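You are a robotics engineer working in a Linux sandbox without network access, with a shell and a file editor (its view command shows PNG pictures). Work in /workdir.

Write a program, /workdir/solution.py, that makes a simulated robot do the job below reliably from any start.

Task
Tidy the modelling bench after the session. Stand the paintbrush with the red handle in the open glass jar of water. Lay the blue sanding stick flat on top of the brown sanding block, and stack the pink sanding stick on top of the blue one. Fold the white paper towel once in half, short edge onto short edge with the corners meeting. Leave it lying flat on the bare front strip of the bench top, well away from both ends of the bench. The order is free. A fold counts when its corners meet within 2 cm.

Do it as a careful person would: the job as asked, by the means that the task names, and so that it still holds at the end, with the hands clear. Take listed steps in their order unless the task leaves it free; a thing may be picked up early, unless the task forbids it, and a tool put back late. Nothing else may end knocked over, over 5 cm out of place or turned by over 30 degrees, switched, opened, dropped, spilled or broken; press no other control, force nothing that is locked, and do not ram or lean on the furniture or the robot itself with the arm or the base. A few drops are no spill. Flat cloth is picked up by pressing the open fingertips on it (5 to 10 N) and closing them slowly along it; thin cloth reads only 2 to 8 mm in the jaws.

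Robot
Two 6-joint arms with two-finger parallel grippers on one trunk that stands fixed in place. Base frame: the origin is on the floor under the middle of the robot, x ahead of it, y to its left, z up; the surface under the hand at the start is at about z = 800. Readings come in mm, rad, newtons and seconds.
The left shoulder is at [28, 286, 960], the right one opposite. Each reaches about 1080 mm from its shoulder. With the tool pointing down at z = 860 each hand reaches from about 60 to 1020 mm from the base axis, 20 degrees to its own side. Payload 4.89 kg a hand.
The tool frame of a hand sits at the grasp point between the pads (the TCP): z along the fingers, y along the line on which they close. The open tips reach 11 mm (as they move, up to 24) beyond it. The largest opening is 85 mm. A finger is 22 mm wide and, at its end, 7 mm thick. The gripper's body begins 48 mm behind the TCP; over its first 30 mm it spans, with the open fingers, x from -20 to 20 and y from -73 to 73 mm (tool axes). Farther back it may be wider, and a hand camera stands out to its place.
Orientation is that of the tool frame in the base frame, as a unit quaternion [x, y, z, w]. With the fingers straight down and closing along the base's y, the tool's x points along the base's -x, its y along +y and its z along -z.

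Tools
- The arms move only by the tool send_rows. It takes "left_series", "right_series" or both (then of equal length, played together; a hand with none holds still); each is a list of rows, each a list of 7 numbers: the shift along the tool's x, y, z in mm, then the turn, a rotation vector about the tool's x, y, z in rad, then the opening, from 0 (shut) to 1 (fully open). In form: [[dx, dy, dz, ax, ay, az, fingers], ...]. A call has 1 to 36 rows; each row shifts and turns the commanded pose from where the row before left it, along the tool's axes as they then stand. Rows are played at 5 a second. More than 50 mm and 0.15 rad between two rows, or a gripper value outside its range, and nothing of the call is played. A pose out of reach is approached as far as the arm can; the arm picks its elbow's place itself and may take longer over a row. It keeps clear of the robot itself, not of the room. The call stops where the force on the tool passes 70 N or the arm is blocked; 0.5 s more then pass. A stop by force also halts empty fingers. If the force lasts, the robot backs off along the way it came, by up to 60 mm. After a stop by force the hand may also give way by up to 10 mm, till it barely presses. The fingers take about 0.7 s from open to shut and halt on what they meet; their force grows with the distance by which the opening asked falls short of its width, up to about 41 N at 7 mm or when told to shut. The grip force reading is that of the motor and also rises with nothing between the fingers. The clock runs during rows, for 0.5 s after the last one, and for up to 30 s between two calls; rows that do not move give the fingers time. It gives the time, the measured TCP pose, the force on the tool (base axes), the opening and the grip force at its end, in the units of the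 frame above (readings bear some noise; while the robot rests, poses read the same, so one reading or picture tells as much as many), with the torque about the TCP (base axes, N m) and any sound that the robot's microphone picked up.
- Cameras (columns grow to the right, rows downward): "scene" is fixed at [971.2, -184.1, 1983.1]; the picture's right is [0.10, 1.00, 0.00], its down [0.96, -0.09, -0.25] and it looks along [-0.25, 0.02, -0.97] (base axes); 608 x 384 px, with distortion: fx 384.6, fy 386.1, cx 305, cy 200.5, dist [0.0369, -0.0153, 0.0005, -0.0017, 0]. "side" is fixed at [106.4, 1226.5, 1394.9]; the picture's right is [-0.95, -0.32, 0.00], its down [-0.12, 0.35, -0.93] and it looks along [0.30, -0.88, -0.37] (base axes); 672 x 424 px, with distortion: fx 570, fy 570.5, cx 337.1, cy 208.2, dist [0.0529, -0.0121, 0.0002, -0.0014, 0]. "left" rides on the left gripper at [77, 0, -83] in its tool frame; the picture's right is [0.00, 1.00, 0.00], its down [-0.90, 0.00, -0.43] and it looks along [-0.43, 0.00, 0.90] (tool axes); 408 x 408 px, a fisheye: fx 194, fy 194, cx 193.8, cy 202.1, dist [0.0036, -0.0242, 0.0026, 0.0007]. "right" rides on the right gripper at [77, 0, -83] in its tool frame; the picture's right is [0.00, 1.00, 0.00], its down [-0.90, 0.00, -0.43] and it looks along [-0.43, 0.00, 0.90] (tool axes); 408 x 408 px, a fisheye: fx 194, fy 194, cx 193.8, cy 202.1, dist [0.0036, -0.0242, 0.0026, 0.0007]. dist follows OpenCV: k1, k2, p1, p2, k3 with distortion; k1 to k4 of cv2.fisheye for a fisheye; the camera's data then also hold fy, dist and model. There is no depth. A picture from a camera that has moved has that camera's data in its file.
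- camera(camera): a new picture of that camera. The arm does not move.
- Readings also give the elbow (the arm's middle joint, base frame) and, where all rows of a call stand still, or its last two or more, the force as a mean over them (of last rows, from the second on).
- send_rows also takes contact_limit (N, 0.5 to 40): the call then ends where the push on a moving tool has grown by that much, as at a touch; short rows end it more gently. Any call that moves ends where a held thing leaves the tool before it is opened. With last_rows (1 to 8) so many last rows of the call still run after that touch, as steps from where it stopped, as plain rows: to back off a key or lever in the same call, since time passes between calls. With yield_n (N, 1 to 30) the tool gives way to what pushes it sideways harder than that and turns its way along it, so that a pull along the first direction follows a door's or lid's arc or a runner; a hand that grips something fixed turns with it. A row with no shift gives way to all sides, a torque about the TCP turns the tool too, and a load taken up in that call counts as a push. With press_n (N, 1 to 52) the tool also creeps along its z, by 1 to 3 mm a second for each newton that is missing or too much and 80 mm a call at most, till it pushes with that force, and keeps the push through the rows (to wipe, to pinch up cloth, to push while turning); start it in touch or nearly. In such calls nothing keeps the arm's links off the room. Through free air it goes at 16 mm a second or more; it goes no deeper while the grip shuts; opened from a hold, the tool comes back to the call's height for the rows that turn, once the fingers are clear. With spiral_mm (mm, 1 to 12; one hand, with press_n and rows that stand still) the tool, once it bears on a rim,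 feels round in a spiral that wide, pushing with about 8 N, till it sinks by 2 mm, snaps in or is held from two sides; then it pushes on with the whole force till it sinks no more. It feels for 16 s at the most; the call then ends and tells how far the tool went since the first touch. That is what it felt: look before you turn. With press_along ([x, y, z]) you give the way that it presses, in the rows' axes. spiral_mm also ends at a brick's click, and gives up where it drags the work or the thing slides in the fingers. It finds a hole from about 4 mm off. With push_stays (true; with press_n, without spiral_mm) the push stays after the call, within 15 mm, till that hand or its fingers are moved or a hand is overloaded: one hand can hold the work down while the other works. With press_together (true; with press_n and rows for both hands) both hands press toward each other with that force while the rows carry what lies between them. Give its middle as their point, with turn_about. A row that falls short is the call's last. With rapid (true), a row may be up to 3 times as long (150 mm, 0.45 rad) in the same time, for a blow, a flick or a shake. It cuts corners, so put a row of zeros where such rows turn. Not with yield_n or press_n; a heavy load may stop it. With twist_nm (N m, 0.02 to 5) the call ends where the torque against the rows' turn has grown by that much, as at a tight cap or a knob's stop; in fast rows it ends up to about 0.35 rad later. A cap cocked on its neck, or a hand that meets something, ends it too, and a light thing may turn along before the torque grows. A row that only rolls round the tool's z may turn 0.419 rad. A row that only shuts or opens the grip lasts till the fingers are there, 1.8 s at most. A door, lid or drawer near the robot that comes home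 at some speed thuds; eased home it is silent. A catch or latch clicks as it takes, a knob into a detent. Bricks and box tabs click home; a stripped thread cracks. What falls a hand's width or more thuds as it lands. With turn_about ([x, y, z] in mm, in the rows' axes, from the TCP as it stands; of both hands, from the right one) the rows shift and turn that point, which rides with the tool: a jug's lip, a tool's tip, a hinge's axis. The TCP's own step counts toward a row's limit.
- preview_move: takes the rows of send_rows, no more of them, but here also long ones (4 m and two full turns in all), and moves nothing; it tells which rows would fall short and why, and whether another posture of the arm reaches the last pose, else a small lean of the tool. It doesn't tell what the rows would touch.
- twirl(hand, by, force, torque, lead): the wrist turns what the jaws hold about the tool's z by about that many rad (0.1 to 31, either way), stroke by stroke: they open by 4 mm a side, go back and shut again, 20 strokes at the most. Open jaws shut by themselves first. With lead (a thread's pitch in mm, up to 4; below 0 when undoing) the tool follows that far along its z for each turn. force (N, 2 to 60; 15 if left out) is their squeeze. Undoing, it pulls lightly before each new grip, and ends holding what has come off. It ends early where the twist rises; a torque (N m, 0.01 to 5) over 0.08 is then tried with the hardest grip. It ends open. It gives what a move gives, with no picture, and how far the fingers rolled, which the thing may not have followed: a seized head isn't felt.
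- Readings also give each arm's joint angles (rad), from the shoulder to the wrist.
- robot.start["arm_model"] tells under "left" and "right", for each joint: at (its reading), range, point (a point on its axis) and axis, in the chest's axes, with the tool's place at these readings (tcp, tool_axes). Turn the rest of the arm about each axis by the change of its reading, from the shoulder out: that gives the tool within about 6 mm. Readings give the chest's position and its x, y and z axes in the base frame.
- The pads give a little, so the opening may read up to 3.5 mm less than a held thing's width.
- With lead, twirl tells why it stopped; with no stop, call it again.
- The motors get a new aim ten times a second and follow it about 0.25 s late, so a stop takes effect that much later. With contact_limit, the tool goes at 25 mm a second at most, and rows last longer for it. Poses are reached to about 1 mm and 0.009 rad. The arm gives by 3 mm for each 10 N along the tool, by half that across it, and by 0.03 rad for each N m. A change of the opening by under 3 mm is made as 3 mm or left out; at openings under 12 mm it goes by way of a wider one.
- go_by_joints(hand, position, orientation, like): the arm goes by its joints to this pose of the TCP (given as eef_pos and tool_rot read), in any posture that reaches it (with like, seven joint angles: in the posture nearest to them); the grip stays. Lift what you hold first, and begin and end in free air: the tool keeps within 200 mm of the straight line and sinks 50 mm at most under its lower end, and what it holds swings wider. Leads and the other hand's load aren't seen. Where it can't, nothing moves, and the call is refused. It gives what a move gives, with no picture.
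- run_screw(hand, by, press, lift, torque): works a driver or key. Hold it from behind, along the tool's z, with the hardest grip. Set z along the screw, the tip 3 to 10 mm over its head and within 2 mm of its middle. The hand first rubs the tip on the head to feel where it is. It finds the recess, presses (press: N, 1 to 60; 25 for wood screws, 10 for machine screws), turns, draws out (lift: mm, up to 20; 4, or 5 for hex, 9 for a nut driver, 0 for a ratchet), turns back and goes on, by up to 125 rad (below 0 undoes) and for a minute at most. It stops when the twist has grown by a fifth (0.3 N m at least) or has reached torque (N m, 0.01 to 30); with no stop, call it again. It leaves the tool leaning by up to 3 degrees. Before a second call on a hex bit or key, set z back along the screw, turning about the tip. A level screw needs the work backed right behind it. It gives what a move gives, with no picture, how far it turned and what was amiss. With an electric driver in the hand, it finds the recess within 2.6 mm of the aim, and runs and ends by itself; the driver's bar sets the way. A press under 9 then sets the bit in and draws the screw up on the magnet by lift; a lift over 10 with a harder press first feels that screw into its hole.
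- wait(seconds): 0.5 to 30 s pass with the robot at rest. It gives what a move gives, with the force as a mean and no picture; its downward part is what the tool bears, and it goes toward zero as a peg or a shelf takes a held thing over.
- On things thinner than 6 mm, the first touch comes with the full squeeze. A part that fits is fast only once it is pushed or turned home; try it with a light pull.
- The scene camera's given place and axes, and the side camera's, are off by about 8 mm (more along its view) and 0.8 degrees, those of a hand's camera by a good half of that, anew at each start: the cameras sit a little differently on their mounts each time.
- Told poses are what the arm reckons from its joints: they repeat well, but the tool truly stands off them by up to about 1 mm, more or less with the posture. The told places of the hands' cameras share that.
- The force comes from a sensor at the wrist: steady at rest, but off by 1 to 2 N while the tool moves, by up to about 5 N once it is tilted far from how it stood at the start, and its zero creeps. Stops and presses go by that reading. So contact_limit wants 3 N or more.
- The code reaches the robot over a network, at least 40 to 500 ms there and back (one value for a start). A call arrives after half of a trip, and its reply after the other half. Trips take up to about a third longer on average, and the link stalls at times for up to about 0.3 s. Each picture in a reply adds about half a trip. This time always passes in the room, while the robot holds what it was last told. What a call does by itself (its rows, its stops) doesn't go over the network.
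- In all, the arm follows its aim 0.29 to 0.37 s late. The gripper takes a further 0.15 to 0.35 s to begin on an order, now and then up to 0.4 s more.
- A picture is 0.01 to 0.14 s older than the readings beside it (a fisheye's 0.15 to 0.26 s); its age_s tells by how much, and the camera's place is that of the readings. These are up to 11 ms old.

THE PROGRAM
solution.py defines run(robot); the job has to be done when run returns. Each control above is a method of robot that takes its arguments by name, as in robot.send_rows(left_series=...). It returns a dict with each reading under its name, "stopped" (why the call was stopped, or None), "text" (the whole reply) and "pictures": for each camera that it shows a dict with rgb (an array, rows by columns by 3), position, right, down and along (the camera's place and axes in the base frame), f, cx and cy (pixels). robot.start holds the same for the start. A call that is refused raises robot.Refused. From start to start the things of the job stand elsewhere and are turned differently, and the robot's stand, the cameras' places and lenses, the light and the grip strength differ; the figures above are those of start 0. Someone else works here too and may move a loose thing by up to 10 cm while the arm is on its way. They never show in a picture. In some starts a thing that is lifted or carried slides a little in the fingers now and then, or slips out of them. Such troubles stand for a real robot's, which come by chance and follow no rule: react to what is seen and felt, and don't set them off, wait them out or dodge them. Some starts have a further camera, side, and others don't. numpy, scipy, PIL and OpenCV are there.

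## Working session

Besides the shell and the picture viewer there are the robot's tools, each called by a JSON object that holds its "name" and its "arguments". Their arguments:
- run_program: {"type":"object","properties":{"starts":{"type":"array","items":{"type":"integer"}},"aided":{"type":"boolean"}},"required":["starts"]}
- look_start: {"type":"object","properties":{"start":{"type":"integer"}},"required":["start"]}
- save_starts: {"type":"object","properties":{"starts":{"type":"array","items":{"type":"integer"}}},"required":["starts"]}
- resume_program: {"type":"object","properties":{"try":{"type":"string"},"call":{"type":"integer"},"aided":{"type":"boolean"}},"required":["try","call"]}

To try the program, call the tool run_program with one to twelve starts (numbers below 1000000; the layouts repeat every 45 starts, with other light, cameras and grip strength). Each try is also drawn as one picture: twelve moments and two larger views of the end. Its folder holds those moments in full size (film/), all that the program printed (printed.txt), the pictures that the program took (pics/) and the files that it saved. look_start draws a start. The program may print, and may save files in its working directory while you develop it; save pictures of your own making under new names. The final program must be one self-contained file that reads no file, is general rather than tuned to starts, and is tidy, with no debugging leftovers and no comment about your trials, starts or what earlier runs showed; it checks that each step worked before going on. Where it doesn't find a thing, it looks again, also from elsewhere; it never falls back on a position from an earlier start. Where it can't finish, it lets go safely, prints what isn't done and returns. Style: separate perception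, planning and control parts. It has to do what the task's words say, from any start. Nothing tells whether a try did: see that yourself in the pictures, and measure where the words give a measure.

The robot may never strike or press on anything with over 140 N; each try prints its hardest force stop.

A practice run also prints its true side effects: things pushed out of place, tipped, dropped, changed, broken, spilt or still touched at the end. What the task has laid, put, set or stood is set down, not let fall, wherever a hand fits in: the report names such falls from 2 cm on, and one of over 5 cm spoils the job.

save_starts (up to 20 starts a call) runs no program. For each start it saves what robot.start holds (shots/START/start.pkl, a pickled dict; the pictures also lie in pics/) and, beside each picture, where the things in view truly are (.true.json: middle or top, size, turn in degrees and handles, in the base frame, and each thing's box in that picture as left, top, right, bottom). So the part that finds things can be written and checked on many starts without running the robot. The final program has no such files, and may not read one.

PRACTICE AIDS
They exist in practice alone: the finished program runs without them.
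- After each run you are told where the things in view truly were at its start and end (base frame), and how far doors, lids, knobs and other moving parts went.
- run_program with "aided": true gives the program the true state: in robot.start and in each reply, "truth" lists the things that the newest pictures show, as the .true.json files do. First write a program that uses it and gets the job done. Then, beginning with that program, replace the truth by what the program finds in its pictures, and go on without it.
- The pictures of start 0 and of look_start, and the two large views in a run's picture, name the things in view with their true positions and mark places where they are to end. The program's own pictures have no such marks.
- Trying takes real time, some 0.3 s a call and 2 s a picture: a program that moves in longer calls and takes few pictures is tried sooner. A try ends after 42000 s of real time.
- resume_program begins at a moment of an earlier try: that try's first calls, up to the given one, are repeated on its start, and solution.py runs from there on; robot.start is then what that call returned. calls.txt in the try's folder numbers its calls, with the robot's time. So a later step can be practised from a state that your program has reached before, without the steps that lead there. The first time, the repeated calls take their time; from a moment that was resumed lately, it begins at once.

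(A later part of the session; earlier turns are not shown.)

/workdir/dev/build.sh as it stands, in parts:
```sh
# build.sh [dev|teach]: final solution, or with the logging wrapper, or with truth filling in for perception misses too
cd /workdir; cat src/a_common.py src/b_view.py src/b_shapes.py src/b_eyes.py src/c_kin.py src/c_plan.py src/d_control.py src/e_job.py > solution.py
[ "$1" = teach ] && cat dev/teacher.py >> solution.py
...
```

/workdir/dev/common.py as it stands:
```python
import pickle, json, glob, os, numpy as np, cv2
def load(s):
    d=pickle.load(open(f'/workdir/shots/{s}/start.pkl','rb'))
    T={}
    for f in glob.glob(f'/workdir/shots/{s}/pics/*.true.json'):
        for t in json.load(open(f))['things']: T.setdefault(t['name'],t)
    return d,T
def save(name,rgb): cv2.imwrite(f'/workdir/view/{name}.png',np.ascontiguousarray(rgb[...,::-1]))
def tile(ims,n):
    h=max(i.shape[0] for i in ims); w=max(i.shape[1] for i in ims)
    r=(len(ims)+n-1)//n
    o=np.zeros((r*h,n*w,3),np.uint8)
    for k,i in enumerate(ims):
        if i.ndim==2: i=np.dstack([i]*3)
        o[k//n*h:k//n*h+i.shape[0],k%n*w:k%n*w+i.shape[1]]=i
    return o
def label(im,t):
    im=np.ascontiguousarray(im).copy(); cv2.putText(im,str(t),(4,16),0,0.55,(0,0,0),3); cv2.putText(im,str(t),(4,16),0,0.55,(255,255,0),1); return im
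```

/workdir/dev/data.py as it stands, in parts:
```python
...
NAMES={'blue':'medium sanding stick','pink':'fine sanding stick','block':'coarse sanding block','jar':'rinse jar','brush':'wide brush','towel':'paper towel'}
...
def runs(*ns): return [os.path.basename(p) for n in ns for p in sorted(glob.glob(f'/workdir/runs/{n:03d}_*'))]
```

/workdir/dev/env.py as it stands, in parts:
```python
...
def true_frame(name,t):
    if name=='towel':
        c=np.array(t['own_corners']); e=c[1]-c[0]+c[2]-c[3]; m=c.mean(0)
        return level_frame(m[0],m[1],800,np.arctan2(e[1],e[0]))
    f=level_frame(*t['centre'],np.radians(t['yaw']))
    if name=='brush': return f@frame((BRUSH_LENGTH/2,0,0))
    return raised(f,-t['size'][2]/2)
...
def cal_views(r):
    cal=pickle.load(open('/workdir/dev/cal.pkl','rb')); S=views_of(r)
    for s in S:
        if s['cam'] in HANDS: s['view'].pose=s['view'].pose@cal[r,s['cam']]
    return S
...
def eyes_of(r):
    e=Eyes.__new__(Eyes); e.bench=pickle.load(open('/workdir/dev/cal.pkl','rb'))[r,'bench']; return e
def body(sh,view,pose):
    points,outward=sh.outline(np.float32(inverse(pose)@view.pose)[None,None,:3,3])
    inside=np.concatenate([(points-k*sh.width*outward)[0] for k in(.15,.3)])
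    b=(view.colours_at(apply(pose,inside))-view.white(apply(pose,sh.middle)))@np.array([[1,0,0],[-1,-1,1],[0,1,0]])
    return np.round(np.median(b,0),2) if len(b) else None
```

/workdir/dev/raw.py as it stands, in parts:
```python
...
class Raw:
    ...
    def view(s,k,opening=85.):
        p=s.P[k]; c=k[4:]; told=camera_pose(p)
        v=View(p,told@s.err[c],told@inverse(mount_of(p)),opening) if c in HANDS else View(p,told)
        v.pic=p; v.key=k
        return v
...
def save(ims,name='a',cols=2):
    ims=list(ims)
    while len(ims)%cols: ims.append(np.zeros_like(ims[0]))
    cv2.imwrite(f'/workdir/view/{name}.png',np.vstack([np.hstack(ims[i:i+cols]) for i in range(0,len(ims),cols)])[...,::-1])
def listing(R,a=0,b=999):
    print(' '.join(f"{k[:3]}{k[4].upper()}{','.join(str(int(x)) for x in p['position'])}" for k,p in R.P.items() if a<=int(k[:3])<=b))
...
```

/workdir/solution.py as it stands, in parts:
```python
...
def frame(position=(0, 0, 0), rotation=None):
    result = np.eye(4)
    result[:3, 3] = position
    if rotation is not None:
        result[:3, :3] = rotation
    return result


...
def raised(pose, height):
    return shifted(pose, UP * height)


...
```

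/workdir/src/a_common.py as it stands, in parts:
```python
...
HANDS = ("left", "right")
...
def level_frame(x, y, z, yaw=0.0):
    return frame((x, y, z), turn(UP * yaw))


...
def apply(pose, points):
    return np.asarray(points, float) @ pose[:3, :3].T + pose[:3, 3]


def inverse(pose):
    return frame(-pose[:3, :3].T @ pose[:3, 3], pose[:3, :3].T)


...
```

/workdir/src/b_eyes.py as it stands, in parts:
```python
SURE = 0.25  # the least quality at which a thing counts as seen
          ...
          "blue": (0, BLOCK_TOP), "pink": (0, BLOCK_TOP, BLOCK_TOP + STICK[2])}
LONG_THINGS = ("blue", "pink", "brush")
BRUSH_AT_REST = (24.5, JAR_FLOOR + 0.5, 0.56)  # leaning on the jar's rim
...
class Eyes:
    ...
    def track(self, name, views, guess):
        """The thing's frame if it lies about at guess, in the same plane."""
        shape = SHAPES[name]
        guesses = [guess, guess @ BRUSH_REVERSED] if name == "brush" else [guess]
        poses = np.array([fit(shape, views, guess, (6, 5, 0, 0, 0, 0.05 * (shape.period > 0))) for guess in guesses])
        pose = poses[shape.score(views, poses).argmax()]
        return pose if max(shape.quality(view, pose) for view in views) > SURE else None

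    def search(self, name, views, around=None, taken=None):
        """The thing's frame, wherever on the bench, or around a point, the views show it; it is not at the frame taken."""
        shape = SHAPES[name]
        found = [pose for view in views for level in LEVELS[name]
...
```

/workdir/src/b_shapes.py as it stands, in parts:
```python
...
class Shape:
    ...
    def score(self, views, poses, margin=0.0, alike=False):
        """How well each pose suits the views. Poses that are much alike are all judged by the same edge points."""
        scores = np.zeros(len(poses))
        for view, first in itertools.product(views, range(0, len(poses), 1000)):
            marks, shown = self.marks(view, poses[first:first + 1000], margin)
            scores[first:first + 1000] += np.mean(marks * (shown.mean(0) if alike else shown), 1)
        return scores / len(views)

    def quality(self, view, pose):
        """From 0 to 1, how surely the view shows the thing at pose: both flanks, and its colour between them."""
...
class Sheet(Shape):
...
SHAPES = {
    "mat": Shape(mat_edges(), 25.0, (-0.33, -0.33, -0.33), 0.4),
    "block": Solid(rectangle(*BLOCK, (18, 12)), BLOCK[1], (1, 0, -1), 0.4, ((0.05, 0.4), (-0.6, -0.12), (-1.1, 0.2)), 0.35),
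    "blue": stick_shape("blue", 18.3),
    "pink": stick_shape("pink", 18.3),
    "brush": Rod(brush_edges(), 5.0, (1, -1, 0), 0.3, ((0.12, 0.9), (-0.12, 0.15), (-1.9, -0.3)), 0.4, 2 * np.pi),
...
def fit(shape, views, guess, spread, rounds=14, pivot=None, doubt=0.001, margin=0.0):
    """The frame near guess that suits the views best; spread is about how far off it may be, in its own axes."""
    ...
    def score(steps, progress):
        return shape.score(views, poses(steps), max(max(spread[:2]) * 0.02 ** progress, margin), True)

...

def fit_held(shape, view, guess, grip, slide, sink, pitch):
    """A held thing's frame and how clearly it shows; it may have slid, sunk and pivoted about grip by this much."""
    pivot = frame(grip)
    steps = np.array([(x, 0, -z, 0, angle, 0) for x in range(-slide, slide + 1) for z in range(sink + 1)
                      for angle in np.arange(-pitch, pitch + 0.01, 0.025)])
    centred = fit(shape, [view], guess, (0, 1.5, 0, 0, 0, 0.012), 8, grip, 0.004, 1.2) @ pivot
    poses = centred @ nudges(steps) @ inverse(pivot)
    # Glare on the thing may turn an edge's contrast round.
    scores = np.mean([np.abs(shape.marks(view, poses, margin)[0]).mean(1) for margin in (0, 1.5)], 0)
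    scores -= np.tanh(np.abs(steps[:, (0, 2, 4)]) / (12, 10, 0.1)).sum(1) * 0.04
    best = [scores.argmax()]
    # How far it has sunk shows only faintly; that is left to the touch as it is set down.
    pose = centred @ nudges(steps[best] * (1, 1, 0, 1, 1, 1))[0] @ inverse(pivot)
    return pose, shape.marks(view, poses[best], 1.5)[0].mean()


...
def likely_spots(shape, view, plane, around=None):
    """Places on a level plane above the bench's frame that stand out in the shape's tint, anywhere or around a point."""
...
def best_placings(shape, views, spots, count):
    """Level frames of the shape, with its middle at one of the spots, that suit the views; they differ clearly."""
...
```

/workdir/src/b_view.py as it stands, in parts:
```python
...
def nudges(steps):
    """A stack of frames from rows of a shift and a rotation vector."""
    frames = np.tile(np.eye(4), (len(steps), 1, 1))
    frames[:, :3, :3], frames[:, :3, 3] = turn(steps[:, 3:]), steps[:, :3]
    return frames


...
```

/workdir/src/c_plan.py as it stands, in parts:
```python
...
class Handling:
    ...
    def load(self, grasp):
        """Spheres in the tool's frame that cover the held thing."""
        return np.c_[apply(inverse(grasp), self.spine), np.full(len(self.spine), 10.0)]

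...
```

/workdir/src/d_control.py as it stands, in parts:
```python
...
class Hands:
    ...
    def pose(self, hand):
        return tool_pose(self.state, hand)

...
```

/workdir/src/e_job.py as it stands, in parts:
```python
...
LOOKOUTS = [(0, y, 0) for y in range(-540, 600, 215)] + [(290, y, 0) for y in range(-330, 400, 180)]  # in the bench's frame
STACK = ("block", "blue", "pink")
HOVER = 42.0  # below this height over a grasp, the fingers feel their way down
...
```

View /workdir/view/a.png

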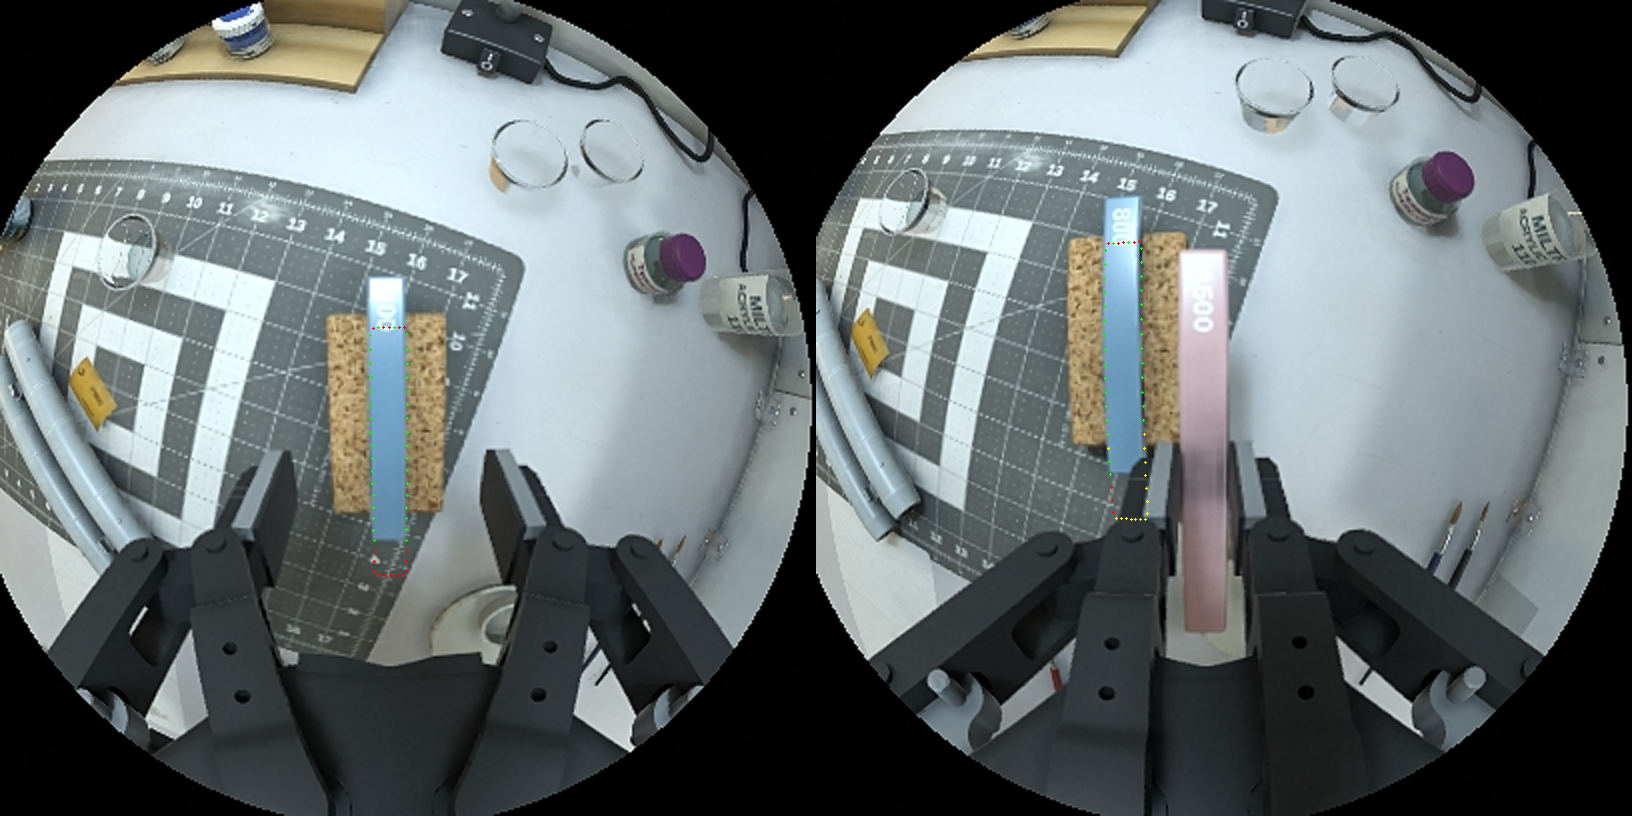

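```bash
cd /workdir/dev; cat > t72.py <<'E'
from raw import *
R=Raw('027_start3090'); listing(R,30,75)
ims=[]
def add(R,k):
    k=next(x for x in R.P if x.startswith(f'{k:03d}')); im=np.ascontiguousarray(R.P[k]['rgb']); im=cv2.resize(im,(400,400)); cv2.putText(im,R.r[-4:]+' '+k,(2,16),0,.55,(255,255,0),1); ims.append(im)
ks=[int(k[:3]) for k in R.P if 40<=int(k[:3])<=72]
print(ks)
for k in ks[-8:]: add(R,k)
R=Raw('027_start3077'); ks=[int(k[:3]) for k in R.P if 110<=int(k[:3])<=156]; listing(R,100,160)
for k in (153,155): add(R,k)
import glob
f=sorted(glob.glob('/workdir/runs/027_start3077/film/*.png'))[-1]; im=cv2.imread(f)[...,::-1]; print(im.shape)
im=cv2.resize(im,(800,400)); ims+= [np.ascontiguousarray(im[:,:400]),np.ascontiguousarray(im[:,400:])]
save(ims,cols=4)
E
python t72.py
```

```text
031L354,421,938 034L552,-8,995 036L497,-58,966 042L498,-58,1011 047R272,490,1010 049R275,489,976 056R275,491,964 059R547,-115,1029 061R581,-83,999 067R582,-84,1046 070R534,-116,1076 072R558,-29,1075 075L354,187,1036
[42, 47, 49, 56, 59, 61, 67, 70, 72]
100L605,139,963 101R627,-137,962 117L603,139,1036 118R604,-137,1035 122R614,-391,1002 124R616,-390,970 131R616,-390,957 133R408,-209,1013 136R409,-208,991 146R371,-230,986 148R809,-230,1052 150R850,-124,1075 153R567,-37,1075 155R591,51,1075 157R452,-196,1136 159R477,-107,1136
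(400, 640, 3)
```

View /workdir/view/a.png

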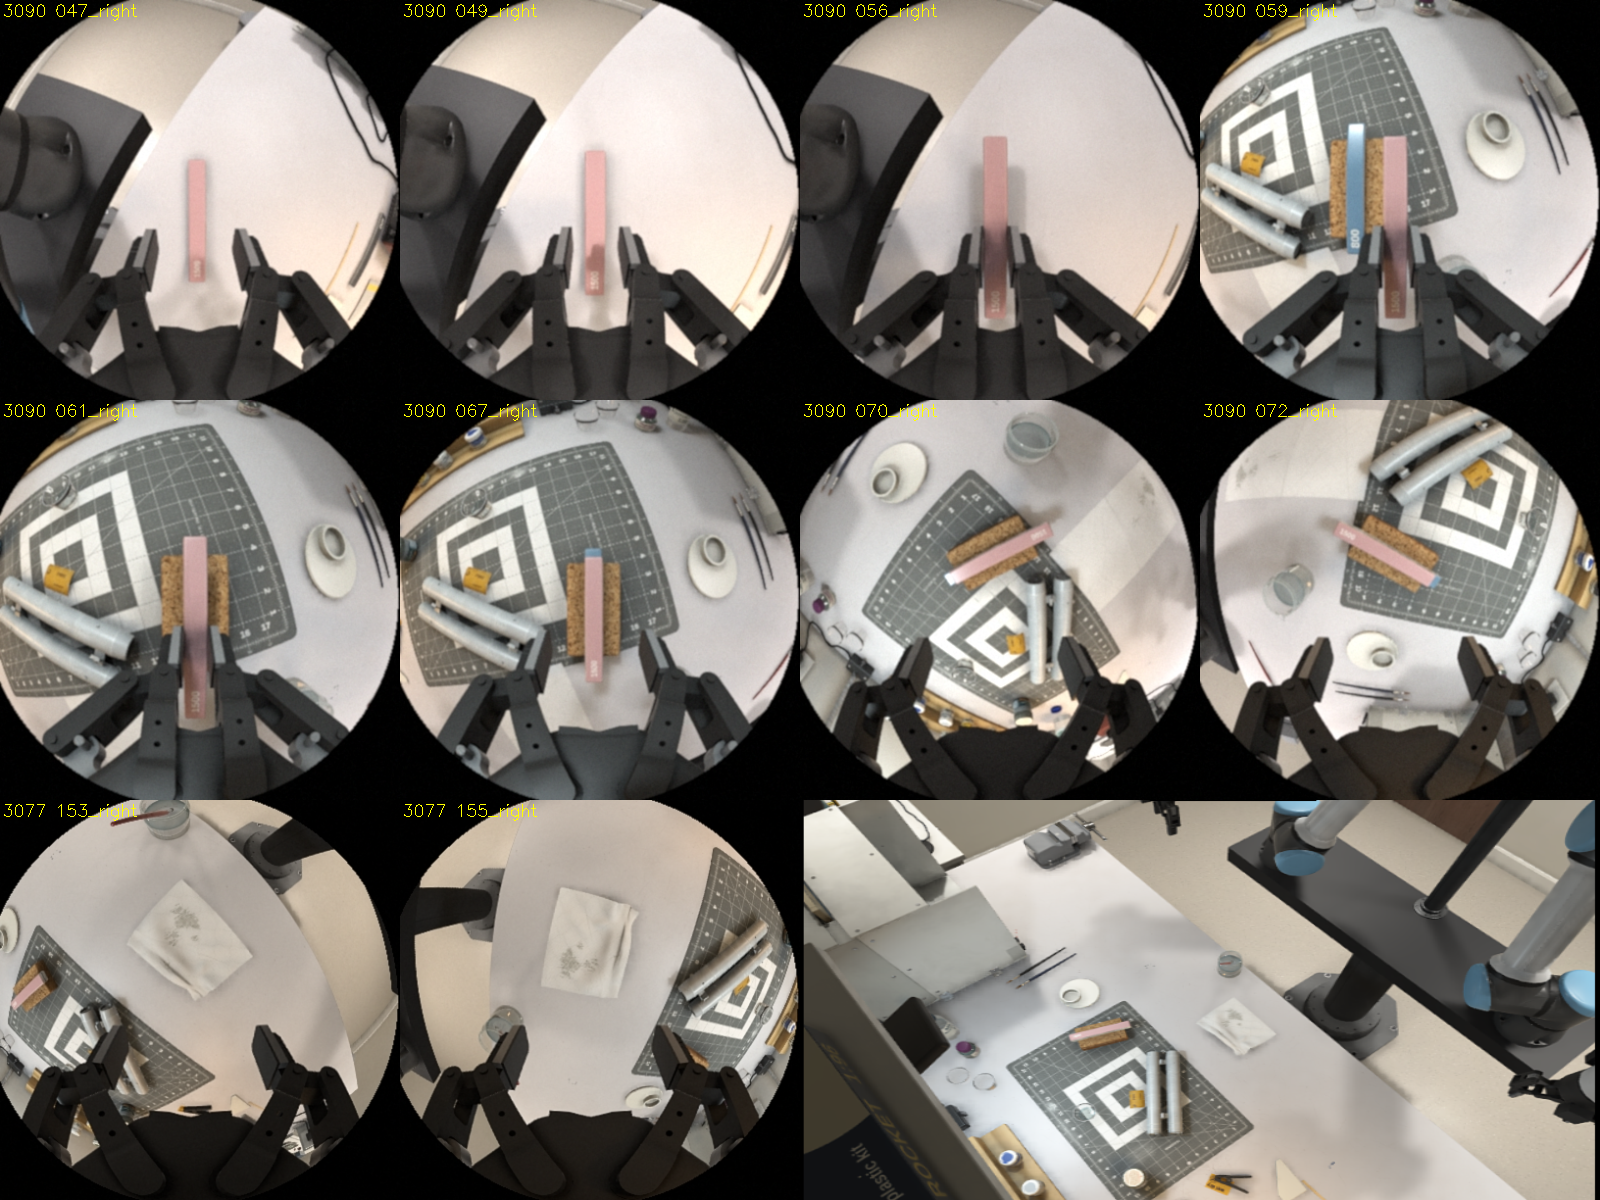

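```bash
cd /workdir/dev; cat env.py; echo ----; cat data.py; echo ----; cat x_log.py 2>/dev/null | head -80; ls; ls ../keep | cut -c1-3 | uniq -c
```

```text
import sys,time
from data import *
from common import *
for _f in('a_common','b_view','b_shapes','b_eyes'):
    if os.path.exists(f'/workdir/src/{_f}.py'): exec(open(f'/workdir/src/{_f}.py').read())
def true_frame(name,t):
    if name=='towel':
        c=np.array(t['own_corners']); e=c[1]-c[0]+c[2]-c[3]; m=c.mean(0)
        return level_frame(m[0],m[1],800,np.arctan2(e[1],e[0]))
    f=level_frame(*t['centre'],np.radians(t['yaw']))
    if name=='brush': return f@frame((BRUSH_LENGTH/2,0,0))
    return raised(f,-t['size'][2]/2)
def views_of(run):
    S=shots(run); mount={s['cam']:inverse(tool_pose(s['state'],s['cam']))@camera_pose(s['pic']) for s in S if s['i']==0 and s['cam'] in HANDS}
    for s in S:
        c=s['cam']
        s['view']=View(s['pic'],camera_pose(s['pic']),camera_pose(s['pic'])@inverse(mount[c]),s['state'][c+'_grip_width']) if c in HANDS else View(s['pic'],camera_pose(s['pic']))
    return S
def topview(s,F,hx,hy,res):
    v=s['view']; X,Y=np.meshgrid(np.arange(hx,-hx,-res),np.arange(hy,-hy,-res),indexing='ij')
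    P=apply(inverse(v.pose)@F,np.stack([X,Y,0*X],-1))
    return cv2.remap(s['pic']['rgb'],v.pixels(P).astype(np.float32),None,cv2.INTER_CUBIC)
def cal_views(r):
    cal=pickle.load(open('/workdir/dev/cal.pkl','rb')); S=views_of(r)
    for s in S:
        if s['cam'] in HANDS: s['view'].pose=s['view'].pose@cal[r,s['cam']]
    return S
def overlay(s,name,pose,sc=3,half=None,shape=None):
    v=s['view']; sh=shape or SHAPES[name]; seen=inverse(v.pose)@pose
    pts,_=sh.outline(np.float32(inverse(seen)[:3,3])[None,None]); px=v.pixels(apply(seen,pts[0])); m,k=sh.marks(v,pose[None]); m=np.where(k,m,np.nan)[0]
    im=cv2.resize(s['pic']['rgb'],None,fx=sc,fy=sc,interpolation=cv2.INTER_CUBIC)
    for p,q in zip((px+.5)*sc-.5,m): cv2.circle(im,(int(round(p[0])),int(round(p[1]))),1,(255,255,0) if np.isnan(q) else (0,255,0) if q>.25 else (255,0,0),-1)
    if half:
        c=np.int32((px.min(0)+px.max(0))/2*sc); im=np.pad(im,((half,half),(half,half),(0,0))); c=np.clip(c,0,int(408*sc)); im=im[c[1]:c[1]+2*half,c[0]:c[0]+2*half]
    return im
def vis(sh,v,F): return sh.marks(v,F[None])[1].mean()
def true_pose(n,t,v):
    sh=SHAPES[n]; F=level_frame(*t['centre'],np.radians(t['yaw'])); tl=np.radians(t['tilt'])
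    if t['tilt']>150: tl=np.pi-tl
    back=frame((93.5,0,0)) if n=='brush' else frame((0,0,-4))
    return max([F@frame((0,0,0),turn((0,k*tl,0)))@back for k in(1,-1)],key=lambda f:sh.score([v],f[None],2)[0])
def eyes_of(r):
    e=Eyes.__new__(Eyes); e.bench=pickle.load(open('/workdir/dev/cal.pkl','rb'))[r,'bench']; return e
def body(sh,view,pose):
    points,outward=sh.outline(np.float32(inverse(pose)@view.pose)[None,None,:3,3])
    inside=np.concatenate([(points-k*sh.width*outward)[0] for k in(.15,.3)])
    b=(view.colours_at(apply(pose,inside))-view.white(apply(pose,sh.middle)))@np.array([[1,0,0],[-1,-1,1],[0,1,0]])
    return np.round(np.median(b,0),2) if len(b) else None
----
import pickle,glob,os,json,numpy as np,cv2
from scipy.spatial.transform import Rotation
NAMES={'blue':'medium sanding stick','pink':'fine sanding stick','block':'coarse sanding block','jar':'rinse jar','brush':'wide brush','towel':'paper towel'}
def run_dir(r): return sorted(glob.glob(f'/workdir/runs/{r}*'))[0]
def shots(r):
    """list of dict(id,cam,pic,state,truth(all known, newest),fresh(names in this reply))"""
    d=run_dir(r); L=pickle.load(open(d+'/log.pkl','rb'))
    d=d+'/pics' if glob.glob(d+'/pics/*.png') else d.replace('/runs/','/keep/')
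    fs=sorted(glob.glob(d+'/*.png')); first=[f for f in fs if os.path.basename(f).startswith('000')]; rest=[f for f in fs if f not in first]
    out=[]; T={}; state=L[0][2]
    for i,(n,kw,rep) in enumerate(L):
        fresh={t['name']:t for t in rep.get('truth',[])}
        if n in('start','camera'): T={**T,**fresh}
        if 'left_eef_pos' in rep: state=rep
        for cam,p in rep.get('pictures',{}).items():
            f=d+f'/000_{cam}.png' if n=='start' else rest.pop(0)
            assert f.endswith(cam+'.png'),(f,cam)
            p=dict(p); p['rgb']=np.ascontiguousarray(cv2.imread(f)[...,::-1])
            out.append(dict(id=int(os.path.basename(f)[:3]),cam=cam,pic=p,state=state,truth=T,fresh=fresh,i=i))
    return out
def runs(*ns): return [os.path.basename(p) for n in ns for p in sorted(glob.glob(f'/workdir/runs/{n:03d}_*'))]
----
aided.sh
build.sh
byc.py
cal.pkl
common.py
data.py
e1.py
e2.py
e3.py
e4.py
env.py
f1.txt
f2.txt
fake.py
fuzz.py
g1.txt
g2.txt
geo.py
held.pkl
held_scores.pkl
keep.sh
logger.py
mkcal.py
moves.py
o0.txt
o1.txt
raw.py
rawcal.pkl
seqs.pkl
sheet.py
showlog.py
src_019
t1.py
t10.py
t11.py
t12.py
t13.py
t14.py
t15.py
t16.py
t17.py
t18.py
t19.py
t2.py
t20.py
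t21.py
t22.py
t23.py
t24.py
t25.py
t26.py
t27.py
t28.py
t29.py
t3.py
t30.py
t31.py
t32.py
t33.py
t34.py
t35.py
t36.py
t37.py
t38.py
t39.py
t4.py
t40.py
t41.py
t42.py
t43.py
t44.py
t45.py
t46.py
t47.py
t48.py
t49.py
t5.py
t50.py
t51.py
t52.py
t53.py
t54.py
t55.py
t56.py
t57.py
t58.py
t59.py
t6.py
t60.py
t61.py
t62.py
t63.py
t64.py
t7.py
t70.py
t71.py
t72.py
t8.py
t9.py
t_col.py
t_col2.py
t_dev.py
t_kin.py
t_moved.py
teacher.py
tow.py
truth_eyes.py
x1.py
x2.py
x3.py
x_base.py
x_core.py
x_fault.py
x_fault0.py
x_fault1.py
x_fault2.py
      6 012
      6 019
      8 020
      4 021
      5 022
      5 023
     10 024
     12 025
      4 026
     12 027
```

```bash
cd /workdir/dev; nproc; python - <<'E'
import pickle
c=pickle.load(open('cal.pkl','rb')); print(sorted({k[0] for k in c}))
E
cat > t73.py <<'E'
# stick tracking: lengthwise error of variants, on logged close views
from env import *
from multiprocessing import Pool
def slide(shape,views,pose,span,prior,margin=0.0):
    xs=np.arange(-span,span+1.0); P=pose@nudges(np.outer(xs,(1,0,0,0,0,0)))
    return P[(shape.score(views,P,margin,True)-prior*np.abs(xs)).argmax()]
def one(r):
    try: S=cal_views(r)
    except Exception as ex: return []
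    e=eyes_of(r); out=[]; rng=np.random.default_rng(1)
    for s in S:
        if s['cam'] not in HANDS: continue
        v=s['view']
        for n in ('blue','pink'):
            t=s['fresh'].get(NAMES[n])
            if t is None or min(t['tilt'],180-t['tilt'])>2 or min(abs(t['centre'][2]-z) for z in (804,836,844))>1.2: continue
            F=true_frame(n,t); sh=SHAPES[n]
            loc=apply(inverse(v.tool),F[:3,3])
            if np.linalg.norm(loc[:2])>110 or loc[2]<35 or loc[2]>130: continue
            if n=='blue' and NAMES['pink'] in s['fresh'] and abs(s['fresh'][NAMES['pink']]['centre'][2]-844)<2: continue
            row=[]
            for dx in (0,-4,4,-12,12):
                g=F@level_frame(dx,rng.normal()*1.5,0,rng.normal()*.01)
                p=fit(sh,[v],g,(6,5,0,0,0,0.05))
                alts=[p,slide(sh,[v],p,30,0.0005),slide(sh,[v],p,30,0.0005,1.5),slide(sh,[v],p,30,0.001,2.5)]
                row.append([(inverse(F)@a)[0,3] for a in alts])
            out.append((r,s['id'],n,round(t['centre'][2]),np.array(row)))
    return out
if __name__=='__main__':
    with Pool(4) as P: O=sum(P.map(one,runs(12,19,20,21,22,23,26)),[])
    pickle.dump(O,open('/tmp/t73.pkl','wb'))
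    E=np.abs(np.array([o[4] for o in O])); print(E.shape)
    print('>5',(E>5).sum(0)); print('>15',(E>15).sum(0))
    for o in O:
        if np.abs(o[4][:,1:]).max()>5 or np.abs(o[4][:3,0]).max()>5: print(o[:4],np.round(o[4].T).astype(int).tolist())
E
time python t73.py | cut -c1-200 | head -60
```

```text
2
['008_start0', '008_start1', '008_start2', '008_start26', '009_start1', '009_start10', '009_start11', '009_start13', '009_start15', '009_start21', '009_start28', '009_start29', '009_start4', '009_start5', '009_start7', '009_start8', '012_start0', '012_start10', '012_start2', '012_start28', '012_start3', '012_start5', '019_start1', '019_start11', '019_start13', '019_start14', '019_start16', '019_start7', '020_start1047', '020_start1052', '020_start1053', '020_start1055', '020_start1059', '020_start1062', '020_start1065', '020_start1066', '021_start1067', '021_start1068', '021_start1069', '021_start1070', '022_start1071', '022_start1072', '022_start1073', '022_start1074', '022_start1075', '023_start1068', '023_start1069', '023_start1076', '023_start1077', '023_start1078', '026_start3031', '026_start3032', '026_start3033', '026_start3035']
(478, 5, 4)
>5 [[25 26 26 29]
 [29 28 28 31]
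 [25 26 26 30]
 [33 26 28 32]
 [30 31 31 31]]
>15 [[ 8 11 11 15]
 [10 14 14 17]
 [ 6  9 10 14]
 [14 14 13 16]
 [16 16 16 17]]
('012_start0', 42, 'blue', 836) [[-2, -2, 25, -2, 25], [-2, -2, 25, -2, 25], [-2, -2, 25, -2, 25], [-3, -3, 25, -3, 25]]
('012_start0', 84, 'blue', 836) [[12, 13, 12, 0, 20], [12, 13, 12, 0, 20], [12, 13, 12, 13, 20], [19, 19, 19, 12, 20]]
('012_start2', 59, 'blue', 836) [[16, 9, 16, -14, 16], [23, 15, 23, 1, 23], [23, 17, 23, 1, 23], [21, 20, 21, 13, 21]]
('012_start28', 60, 'blue', 836) [[10, 9, 10, -8, 10], [10, 9, 10, 8, 10], [9, 8, 9, 8, 9], [9, 8, 8, 8, 8]]
('012_start5', 59, 'blue', 836) [[2, -25, 2, -25, 2], [2, -25, 2, -25, 2], [2, -25, 2, -25, 2], [3, -26, 3, -25, 3]]
('019_start11', 84, 'blue', 836) [[-12, -12, -12, -12, -12], [-12, -12, -12, -12, -12], [-12, -12, -12, -12, -12], [-12, -12, -12, -12, -12]]
('019_start13', 84, 'blue', 836) [[-30, -30, -30, -30, 9], [-39, -30, -30, -30, 9], [-39, -30, -30, -39, 9], [-30, -30, -30, -30, 11]]
('019_start14', 81, 'blue', 836) [[18, 18, 25, 17, 25], [25, 25, 25, 24, 25], [25, 25, 25, 24, 25], [25, 25, 25, 24, 25]]
('019_start16', 82, 'blue', 836) [[-11, -11, -11, -12, 2], [-11, -11, -11, -11, 2], [-11, -11, -11, -12, 3], [-10, -10, -11, -11, -10]]
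('019_start7', 88, 'blue', 836) [[12, -2, 12, -2, 12], [12, -2, 12, -2, 12], [11, -3, 12, -3, 11], [11, -4, 12, -4, 11]]
('020_start1047', 58, 'blue', 836) [[10, 7, 11, -7, 21], [1, 1, 1, 1, 21], [1, 1, 1, -7, 11], [10, 7, 10, -8, 21]]
('020_start1052', 79, 'blue', 836) [[1, -11, 1, -11, 1], [1, 1, 1, 1, 1], [1, 1, 1, 1, 1], [2, 2, 2, 2, 2]]
('020_start1052', 81, 'blue', 836) [[-3, -3, -4, -10, 12], [-3, -3, -10, -10, 12], [-3, -3, -4, -10, -4], [-3, -3, -4, -11, -4]]
('020_start1053', 82, 'blue', 836) [[-1, -1, -1, -2, 26], [-1, -1, -1, -2, 26], [-1, -1, -1, -2, 26], [-2, -2, -2, -3, 26]]
('020_start1053', 84, 'blue', 836) [[14, 14, 14, 0, 15], [14, 14, 14, 0, 15], [14, 14, 14, 0, 15], [14, 14, 14, 14, 15]]
('020_start1055', 62, 'blue', 836) [[-10, -10, -9, -10, -9], [-10, -10, -9, -10, -9], [-10, -10, -9, -10, -9], [-10, -10, -9, -10, -9]]
('020_start1059', 57, 'blue', 836) [[-12, -18, -11, -18, -11], [-12, -18, -11, -18, -11], [-12, -18, -11, -18, -11], [-18, -18, -17, -18, -17]]
('020_start1062', 71, 'blue', 836) [[-13, -13, -13, -13, 5], [-13, -13, -13, -13, 5], [-13, -13, -13, -13, 5], [-14, -14, -14, -14, 4]]
('020_start1065', 59, 'blue', 836) [[-14, -15, -14, -15, -12], [-14, -15, -14, -15, -15], [-14, -15, -14, -15, -15], [-14, -15, -14, -15, -14]]
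('020_start1065', 61, 'blue', 836) [[1, -22, 1, -28, 1], [1, -28, 1, -28, 1], [1, -28, 1, -28, 1], [2, -21, 2, -28, 2]]
('021_start1069', 123, 'pink', 804) [[6, 6, 6, 6, 24], [25, 25, 25, 25, 24], [25, 25, 25, 25, 24], [24, 24, 24, 24, 23]]
('021_start1070', 120, 'pink', 804) [[1, 1, 1, 1, 30], [31, 31, 31, 31, 30], [31, 31, 31, 31, 30], [30, 30, 30, 30, 30]]
('021_start1070', 132, 'blue', 836) [[17, 17, 17, 17, 24], [24, 24, 24, 25, 24], [24, 24, 24, 24, 24], [18, 18, 18, 18, 24]]
('022_start1071', 112, 'blue', 836) [[21, 21, 14, 17, 14], [21, 21, 14, 21, 14], [21, 21, 14, 21, 15], [22, 22, 15, 21, 15]]
('022_start1072', 113, 'blue', 836) [[1, -11, 1, -11, 1], [1, 1, 1, 1, 1], [2, 1, 2, 1, 2], [3, 2, 3, 2, 3]]
('022_start1073', 110, 'blue', 836) [[-28, -28, 1, -28, 1], [-37, -37, 1, -37, 1], [-37, -37, -28, -37, -21], [-37, -37, -29, -37, -29]]
('022_start1074', 19, 'blue', 804) [[-1, -1, 0, -1, 17], [-1, -1, 0, -1, 17], [-1, -1, 0, -1, 17], [16, 16, 17, 16, 17]]
('022_start1074', 128, 'blue', 836) [[-11, -11, -11, -11, 3], [-11, -11, -11, -11, -11], [-11, -11, -11, -11, -11], [-11, -11, -11, -11, -10]]
('022_start1075', 110, 'blue', 836) [[-9, -9, -9, -9, 12], [-9, -9, -9, -9, 12], [-10, -10, -10, -10, -9], [-9, -9, -9, -9, 12]]
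('023_start1069', 122, 'pink', 804) [[0, 0, 0, 0, 23], [0, 0, 0, 0, 23], [-1, -1, -1, -1, 23], [24, 24, 24, 24, 24]]
('023_start1069', 134, 'blue', 836) [[15, 14, 14, -10, 21], [15, 14, 14, 17, 21], [14, 14, 14, 18, 21], [15, 15, 14, 17, 20]]
('023_start1076', 132, 'blue', 836) [[1, 1, 1, -7, 1], [-13, -13, -6, -14, -13], [-6, -13, -6, -14, -6], [-6, -6, -6, -7, -6]]
('023_start1077', 115, 'blue', 836) [[-1, -1, 12, -1, 19], [-1, -1, -1, -1, 19], [-1, -1, -1, -1, 19], [-3, -3, 12, -3, 12]]
('023_start1078', 153, 'blue', 836) [[-16, -16, 1, -16, -16], [-16, -16, 1, -16, -16], [-16, -16, 1, -16, -16], [-16, -16, 2, -16, -16]]
('026_start3031', 135, 'blue', 836) [[12, 12, 14, -19, 17], [17, 17, 17, -15, 17], [17, 17, 17, 11, 17], [15, 16, 16, -20, 17]]
('026_start3032', 164, 'blue', 836) [[0, -6, 0, -6, 0], [0, -6, 0, -6, 0], [0, -6, 0, -6, 0], [0, -6, 0, -6, 0]]
('026_start3033', 140, 'blue', 836) [[8, -7, 9, -9, 9], [8, -11, 9, -11, 9], [8, -11, 9, -11, 9], [9, -11, 9, -11, 9]]
('026_start3035', 122, 'blue', 836) [[-22, -22, -22, -22, -20], [-22, -22, -22, -22, -21], [-22, -22, -22, -22, -21], [-22, -22, -22, -22, -20]]
real	0m50.010s
user	1m31.160s
sys	0m3.316s
```

```bash
cd /workdir/dev; cat > t73.py <<'E'
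# stick tracking: lengthwise error of variants, on logged close views
from env import *
from multiprocessing import Pool
def slide(shape,views,pose,guess,span,prior,margin=0.0):
    xs=np.arange(-span,span+1.0); P=pose@nudges(np.outer(xs+(inverse(pose)@guess)[0,3],(1,0,0,0,0,0)))
    return P[(shape.score(views,P,margin,True)-prior*np.abs(xs)).argmax()]
def one(r):
    try: S=cal_views(r)
    except Exception as ex: return []
    e=eyes_of(r); out=[]; rng=np.random.default_rng(1)
    for s in S:
        if s['cam'] not in HANDS: continue
        v=s['view']
        for n in ('blue','pink'):
            t=s['fresh'].get(NAMES[n])
            if t is None or min(t['tilt'],180-t['tilt'])>2 or min(abs(t['centre'][2]-z) for z in (804,836,844))>1.2: continue
            F=true_frame(n,t); sh=SHAPES[n]
            loc=apply(inverse(v.tool),F[:3,3])
            if np.linalg.norm(loc[:2])>110 or loc[2]<35 or loc[2]>130: continue
            if v.opening<22 and abs(loc[1])<20: continue
            if n=='blue' and NAMES['pink'] in s['fresh'] and abs(s['fresh'][NAMES['pink']]['centre'][2]-844)<2: continue
            row=[]
            for dx in (0,-4,4,-12,12):
                g=F@level_frame(dx,rng.normal()*1.5,0,rng.normal()*.01)
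                p=fit(sh,[v],g,(6,5,0,0,0,0.05))
                alts=[p,slide(sh,[v],p,g,20,0.0005),slide(sh,[v],p,g,20,0.002),slide(sh,[v],p,g,20,0.004),slide(sh,[v],p,g,20,0.002,1.5)]
                row.append([(inverse(F)@a)[0,3] for a in alts])
            out.append((r,s['id'],n,round(t['centre'][2]),np.array(row)))
    return out
if __name__=='__main__':
    with Pool(2) as P: O=sum(P.map(one,runs(12,19,20,21,22,23,26)),[])
    pickle.dump(O,open('/tmp/t73.pkl','wb'))
    E=np.abs(np.array([o[4] for o in O])); print(E.shape)
    print('>5',(E>5).sum(0).tolist()); print('>15',(E>15).sum(0).tolist()); print(np.round(np.median(E,0)[0],2))
    for o in O:
        if np.abs(o[4][:3]).max()>5 or np.abs(o[4][:,2]).max()>5: print(o[:4],np.round(o[4].T[[0,2,3]]).astype(int).tolist())
E
time python t73.py | cut -c1-200 | head -40
```

```text
(438, 5, 5)
>5 [[3, 0, 0, 0, 0], [4, 1, 1, 0, 1], [3, 2, 1, 1, 0], [6, 2, 2, 4, 2], [8, 5, 6, 6, 5]]
>15 [[1, 0, 0, 0, 0], [1, 0, 0, 0, 0], [1, 2, 0, 0, 0], [3, 1, 1, 0, 1], [7, 5, 4, 2, 4]]
[0.54 0.03 0.02 0.01 0.01]
('012_start0', 42, 'blue', 836) [[-2, -2, 25, -2, 25], [-2, -2, -2, -2, 13], [-2, -2, -2, -2, 12]]
('020_start1052', 79, 'blue', 836) [[1, -11, 1, -11, 1], [1, 1, 2, 2, 1], [1, 1, 2, -12, 2]]
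('020_start1053', 82, 'blue', 836) [[-1, -1, -1, -2, 26], [-2, -2, -2, -2, 12], [-1, -2, -1, -2, 12]]
('020_start1065', 59, 'blue', 836) [[-14, -15, -14, -15, -12], [0, -12, 0, -12, 0], [0, 0, 0, -12, 0]]
('021_start1069', 123, 'pink', 804) [[6, 6, 6, 6, 24], [0, 0, 6, 0, 24], [0, 0, 6, 0, 12]]
('021_start1070', 120, 'pink', 804) [[1, 1, 1, 1, 30], [1, 1, 1, 1, 30], [0, 0, 1, 0, 11]]
('022_start1074', 19, 'blue', 804) [[-1, -1, 0, -1, 17], [0, -1, 0, -1, 17], [0, -1, 0, -1, 16]]
('023_start1069', 122, 'pink', 804) [[0, 0, 0, 0, 23], [0, 0, 0, 0, 23], [0, 0, 0, 0, 16]]
('023_start1078', 153, 'blue', 836) [[-16, -16, 1, -16, -16], [1, 1, 1, -16, 1], [1, 1, 1, -15, 1]]
real	0m49.711s
user	1m26.448s
sys	0m2.130s
```

```bash
cd /workdir/dev; python - <<'E'
s=open('t73.py').read()
s=s.replace("-prior*np.abs(xs))","-prior*np.tanh(np.abs(xs)/20))")
s=s.replace("(0,-4,4,-12,12)","(0,-4,4,-12,12,-30,30,-50,50)")
s=s.replace("alts=[p,slide(sh,[v],p,g,20,0.0005),slide(sh,[v],p,g,20,0.002),slide(sh,[v],p,g,20,0.004),slide(sh,[v],p,g,20,0.002,1.5)]","alts=[p,slide(sh,[v],p,g,60,0.03),slide(sh,[v],p,g,60,0.06),slide(sh,[v],p,g,60,0.09),slide(sh,[v],p,g,60,0.06,1.5)]")
s=s.replace("if np.abs(o[4][:3]).max()>5 or np.abs(o[4][:,2]).max()>5:","if np.abs(o[4][:3,1:]).max()>5:")
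open('t74.py','w').write(s)
E
time python t74.py | cut -c1-240 | head -30
```

```text
(438, 9, 5)
>5 [[3, 1, 0, 0, 0], [4, 1, 1, 0, 1], [5, 2, 1, 1, 1], [6, 4, 3, 5, 4], [8, 5, 6, 6, 5], [22, 7, 7, 9, 6], [156, 6, 6, 12, 6], [46, 6, 6, 7, 5], [79, 6, 6, 7, 6]]
>15 [[1, 1, 0, 0, 0], [1, 1, 1, 0, 1], [3, 1, 0, 0, 1], [3, 3, 2, 1, 3], [7, 5, 4, 2, 4], [19, 7, 7, 9, 6], [155, 6, 6, 12, 6], [43, 3, 4, 6, 3], [77, 6, 6, 7, 6]]
[0.54 0.01 0.01 0.01 0.01]
('021_start1069', 123, 'pink', 804) [[6, 6, 6, 6, 24, 1, 24, 0, 24], [0, 0, 6, 0, 24, 24, 24, 0, 24], [0, 0, 5, 0, 12, 24, 24, 0, 24]]
('021_start1070', 120, 'pink', 804) [[1, 1, 1, 1, 30, 1, 30, 1, 31], [0, 30, 1, 30, 30, 30, 30, 1, 31], [0, 0, 1, 30, 11, 30, 30, 1, 31]]
real	1m6.094s
user	1m57.020s
sys	0m1.853s
```

```bash
cd /workdir; python - <<'E'
p='src/b_shapes.py'; s=open(p).read()
old='def fit_held(shape, view, guess, grip, slide, sink, pitch):'
new='''def slid_along(shape, views, pose, guess):
    """A stick's frame, slid to where its ends show best; print or glare on it can pass for an end."""
    shifts = np.arange(-60.0, 61.0)
    poses = pose @ nudges(np.outer(shifts + (inverse(pose) @ guess)[0, 3], (1, 0, 0, 0, 0, 0)))
    return poses[(shape.score(views, poses, alike=True) - 0.06 * np.tanh(np.abs(shifts) / 20)).argmax()]


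'''+old
assert s.count(old)==1; open(p,'w').write(s.replace(old,new))
p='src/b_eyes.py'; s=open(p).read()
old='''        pose = poses[shape.score(views, poses).argmax()]
        return pose if max(shape.quality(view, pose) for view in views) > SURE else None

    def search('''
new='''        pose = poses[shape.score(views, poses).argmax()]
        if name in STICKS:
            pose = slid_along(shape, views, pose, guess)
        return pose if max(shape.quality(view, pose) for view in views) > SURE else None

    def search('''
assert s.count(old)==1; s=s.replace(old,new)
old='LONG_THINGS = ("blue", "pink", "brush")'
assert s.count(old)==1; s=s.replace(old,'STICKS = ("blue", "pink")\nLONG_THINGS = (*STICKS, "brush")')
if s.startswith('SURE'): s='\n\n'+s
open(p,'w').write(s)
p='src/e_job.py'; s=open(p).read()
old='STACK = ("block", "blue", "pink")'
assert s.count(old)==1; open(p,'w').write(s.replace(old,'STACK = ("block", *STICKS)'))
E
sh dev/build.sh; diff versions/v3.py solution.py; cat dev/build.sh; cd dev; cat > t75.py <<'E'
from raw import *
for r,keys in (('027_start3078',(('065_right',60),('080_right',17))),('027_start3090',(('042_right',60),('059_right',17)))):
    R=Raw(r); e=R.eyes
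    v=R.view(keys[0][0],keys[0][1]); c=v.tool[:3,3]
    bl=e.search('block',[v],c); 
    g=max([raised(bl,30)@level_frame(0,0,0,y) for y in np.arange(24)*np.pi/12],key=lambda f:SHAPES['blue'].score([v],f[None],3)[0])
    for k,o in keys:
        print(r,k,[np.round((inverse(g)@e.track('blue',[R.view(k,o)],g@frame((dx,0,0))))[0,3],1) for dx in (0,-4,4,-13)])
E
python t75.py
```

```text
400a401,407
> def slid_along(shape, views, pose, guess):
>     """A stick's frame, slid to where its ends show best; print or glare on it can pass for an end."""
>     shifts = np.arange(-60.0, 61.0)
>     poses = pose @ nudges(np.outer(shifts + (inverse(pose) @ guess)[0, 3], (1, 0, 0, 0, 0, 0)))
>     return poses[(shape.score(views, poses, alike=True) - 0.06 * np.tanh(np.abs(shifts) / 20)).argmax()]
> 
> 
472a480,481
> 
> 
479c488,489
< LONG_THINGS = ("blue", "pink", "brush")
---
> STICKS = ("blue", "pink")
> LONG_THINGS = (*STICKS, "brush")
560a571,572
>         if name in STICKS:
>             pose = slid_along(shape, views, pose, guess)
1255c1267
< STACK = ("block", "blue", "pink")
---
> STACK = ("block", *STICKS)
# build.sh [dev|teach]: final solution, or with the logging wrapper, or with truth filling in for perception misses too
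cd /workdir; cat src/a_common.py src/b_view.py src/b_shapes.py src/b_eyes.py src/c_kin.py src/c_plan.py src/d_control.py src/e_job.py > solution.py
[ "$1" = teach ] && cat dev/teacher.py >> solution.py
[ -n "$1" ] && cat dev/logger.py >> solution.py
[ -n "$2" ] && cat $2 >> solution.py
python -c "import ast;ast.parse(open('/workdir/solution.py').read())"Traceback (most recent call last):
  File "/workdir/dev/t75.py", line 6, in <module>
    g=max([raised(bl,30)@level_frame(0,0,0,y) for y in np.arange(24)*np.pi/12],key=lambda f:SHAPES['blue'].score([v],f[None],3)[0])
           ~~~~~~^^^^^^^
  File "<string>", line 72, in raised
  File "<string>", line 68, in shifted
TypeError: 'NoneType' object is not subscriptable
```

```bash
cd /workdir/dev; cat > t75.py <<'E'
from raw import *
for r,keys in (('027_start3078',(('065_right',60),('080_right',17))),('027_start3090',(('042_right',60),('059_right',17)))):
    R=Raw(r); e=R.eyes
    V=[R.view(k,o) for k,o in keys]; c=V[0].tool[:3,3]
    g=e.search('blue',V,c); print(np.round(g[:3,3],1), [None if (b:=e.search('block',[v],c)) is None else np.round(b[:3,3]) for v in V])
    for v in V:
        print(r,v.key,[float(np.round((inverse(g)@e.track('blue',[v],g@frame((dx,0,0))))[0,3],1)) for dx in (0,-4,4,-13)])
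E
python t75.py; grep -n -i "medium sanding\|fine sanding" ../runs/027_start3090/printed.txt | head
```

```text
[ 976.3 -187.8  832. ] [None, None]
027_start3078 065_right [0.0, -0.0, 1.0, -13.0]
027_start3078 080_right [0.0, -1.0, 0.0, -1.0]Traceback (most recent call last):
  File "/workdir/dev/t75.py", line 4, in <module>
    V=[R.view(k,o) for k,o in keys]; c=V[0].tool[:3,3]
       ~~~~~~^^^^^
  File "/workdir/dev/raw.py", line 28, in view
    p=s.P[k]; c=k[4:]; told=camera_pose(p)
      ~~~^^^
KeyError: '042_right'
```

```bash
cd /workdir/dev; sed -i 's/042_right/042_left/' t75.py; python t75.py | tail -3; cat > t76.py <<'E'
from raw import *
R=Raw('027_start3078'); e=R.eyes; sh=SHAPES['block']
bl=e.search('block',[R.view('091_right'),R.view('093_right')],np.array([950,-200,830.]))
for k,o in (('065_right',60),('080_right',17),('091_right',85),('093_right',85),('115_right',60)):
    v=R.view(k,o); sp=likely_spots(sh,v,raised(e.bench,2),v.tool[:3,3])
    print(k,'q',round(sh.quality(v,bl),2),'body',body(sh,v,bl),'nearest spot',np.linalg.norm((sp-bl[:3,3])[:,:2],axis=1).min().round(1),[(np.round(p[:2,3]-bl[:2,3]).tolist(),round(float(sh.quality(v,p)),2)) for p in best_placings(sh,[v],sp,3)])
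E
python t76.py
```

```text
[571.8 -80.6 832. ] [array([571., -80., 802.]), None]
027_start3090 042_left [-0.0, -0.0, -0.0, -0.0]
027_start3090 059_right [-1.0, -1.0, 10.0, -1.0]
065_right q 0.72 body [ 0.2  -0.32 -0.46] nearest spot 11.5 [([-14.0, 39.0], 0.0), ([14.0, -40.0], 0.0), ([15.0, -40.0], 0.0)]
080_right q 0.03 body [ 0.19 -0.31 -0.42] nearest spot 11.5 [([-17.0, 47.0], 0.0), ([-1.0, 0.0], 0.03), ([-0.0, -1.0], 0.02)]
091_right q 0.62 body [ 0.2  -0.32 -0.41] nearest spot 1.2 [([1.0, -1.0], 0.69), ([0.0, -1.0], 0.69), ([0.0, -1.0], 0.68)]
093_right q 0.55 body [ 0.2  -0.32 -0.4 ] nearest spot 1.2 [([-0.0, 1.0], 0.67), ([-1.0, 1.0], 0.67), ([-1.0, 1.0], 0.67)]
115_right q 0.7 body [ 0.2  -0.31 -0.51] nearest spot 1.2 [([1.0, 0.0], 0.71), ([1.0, 0.0], 0.71), ([1.0, 0.0], 0.71)]
```

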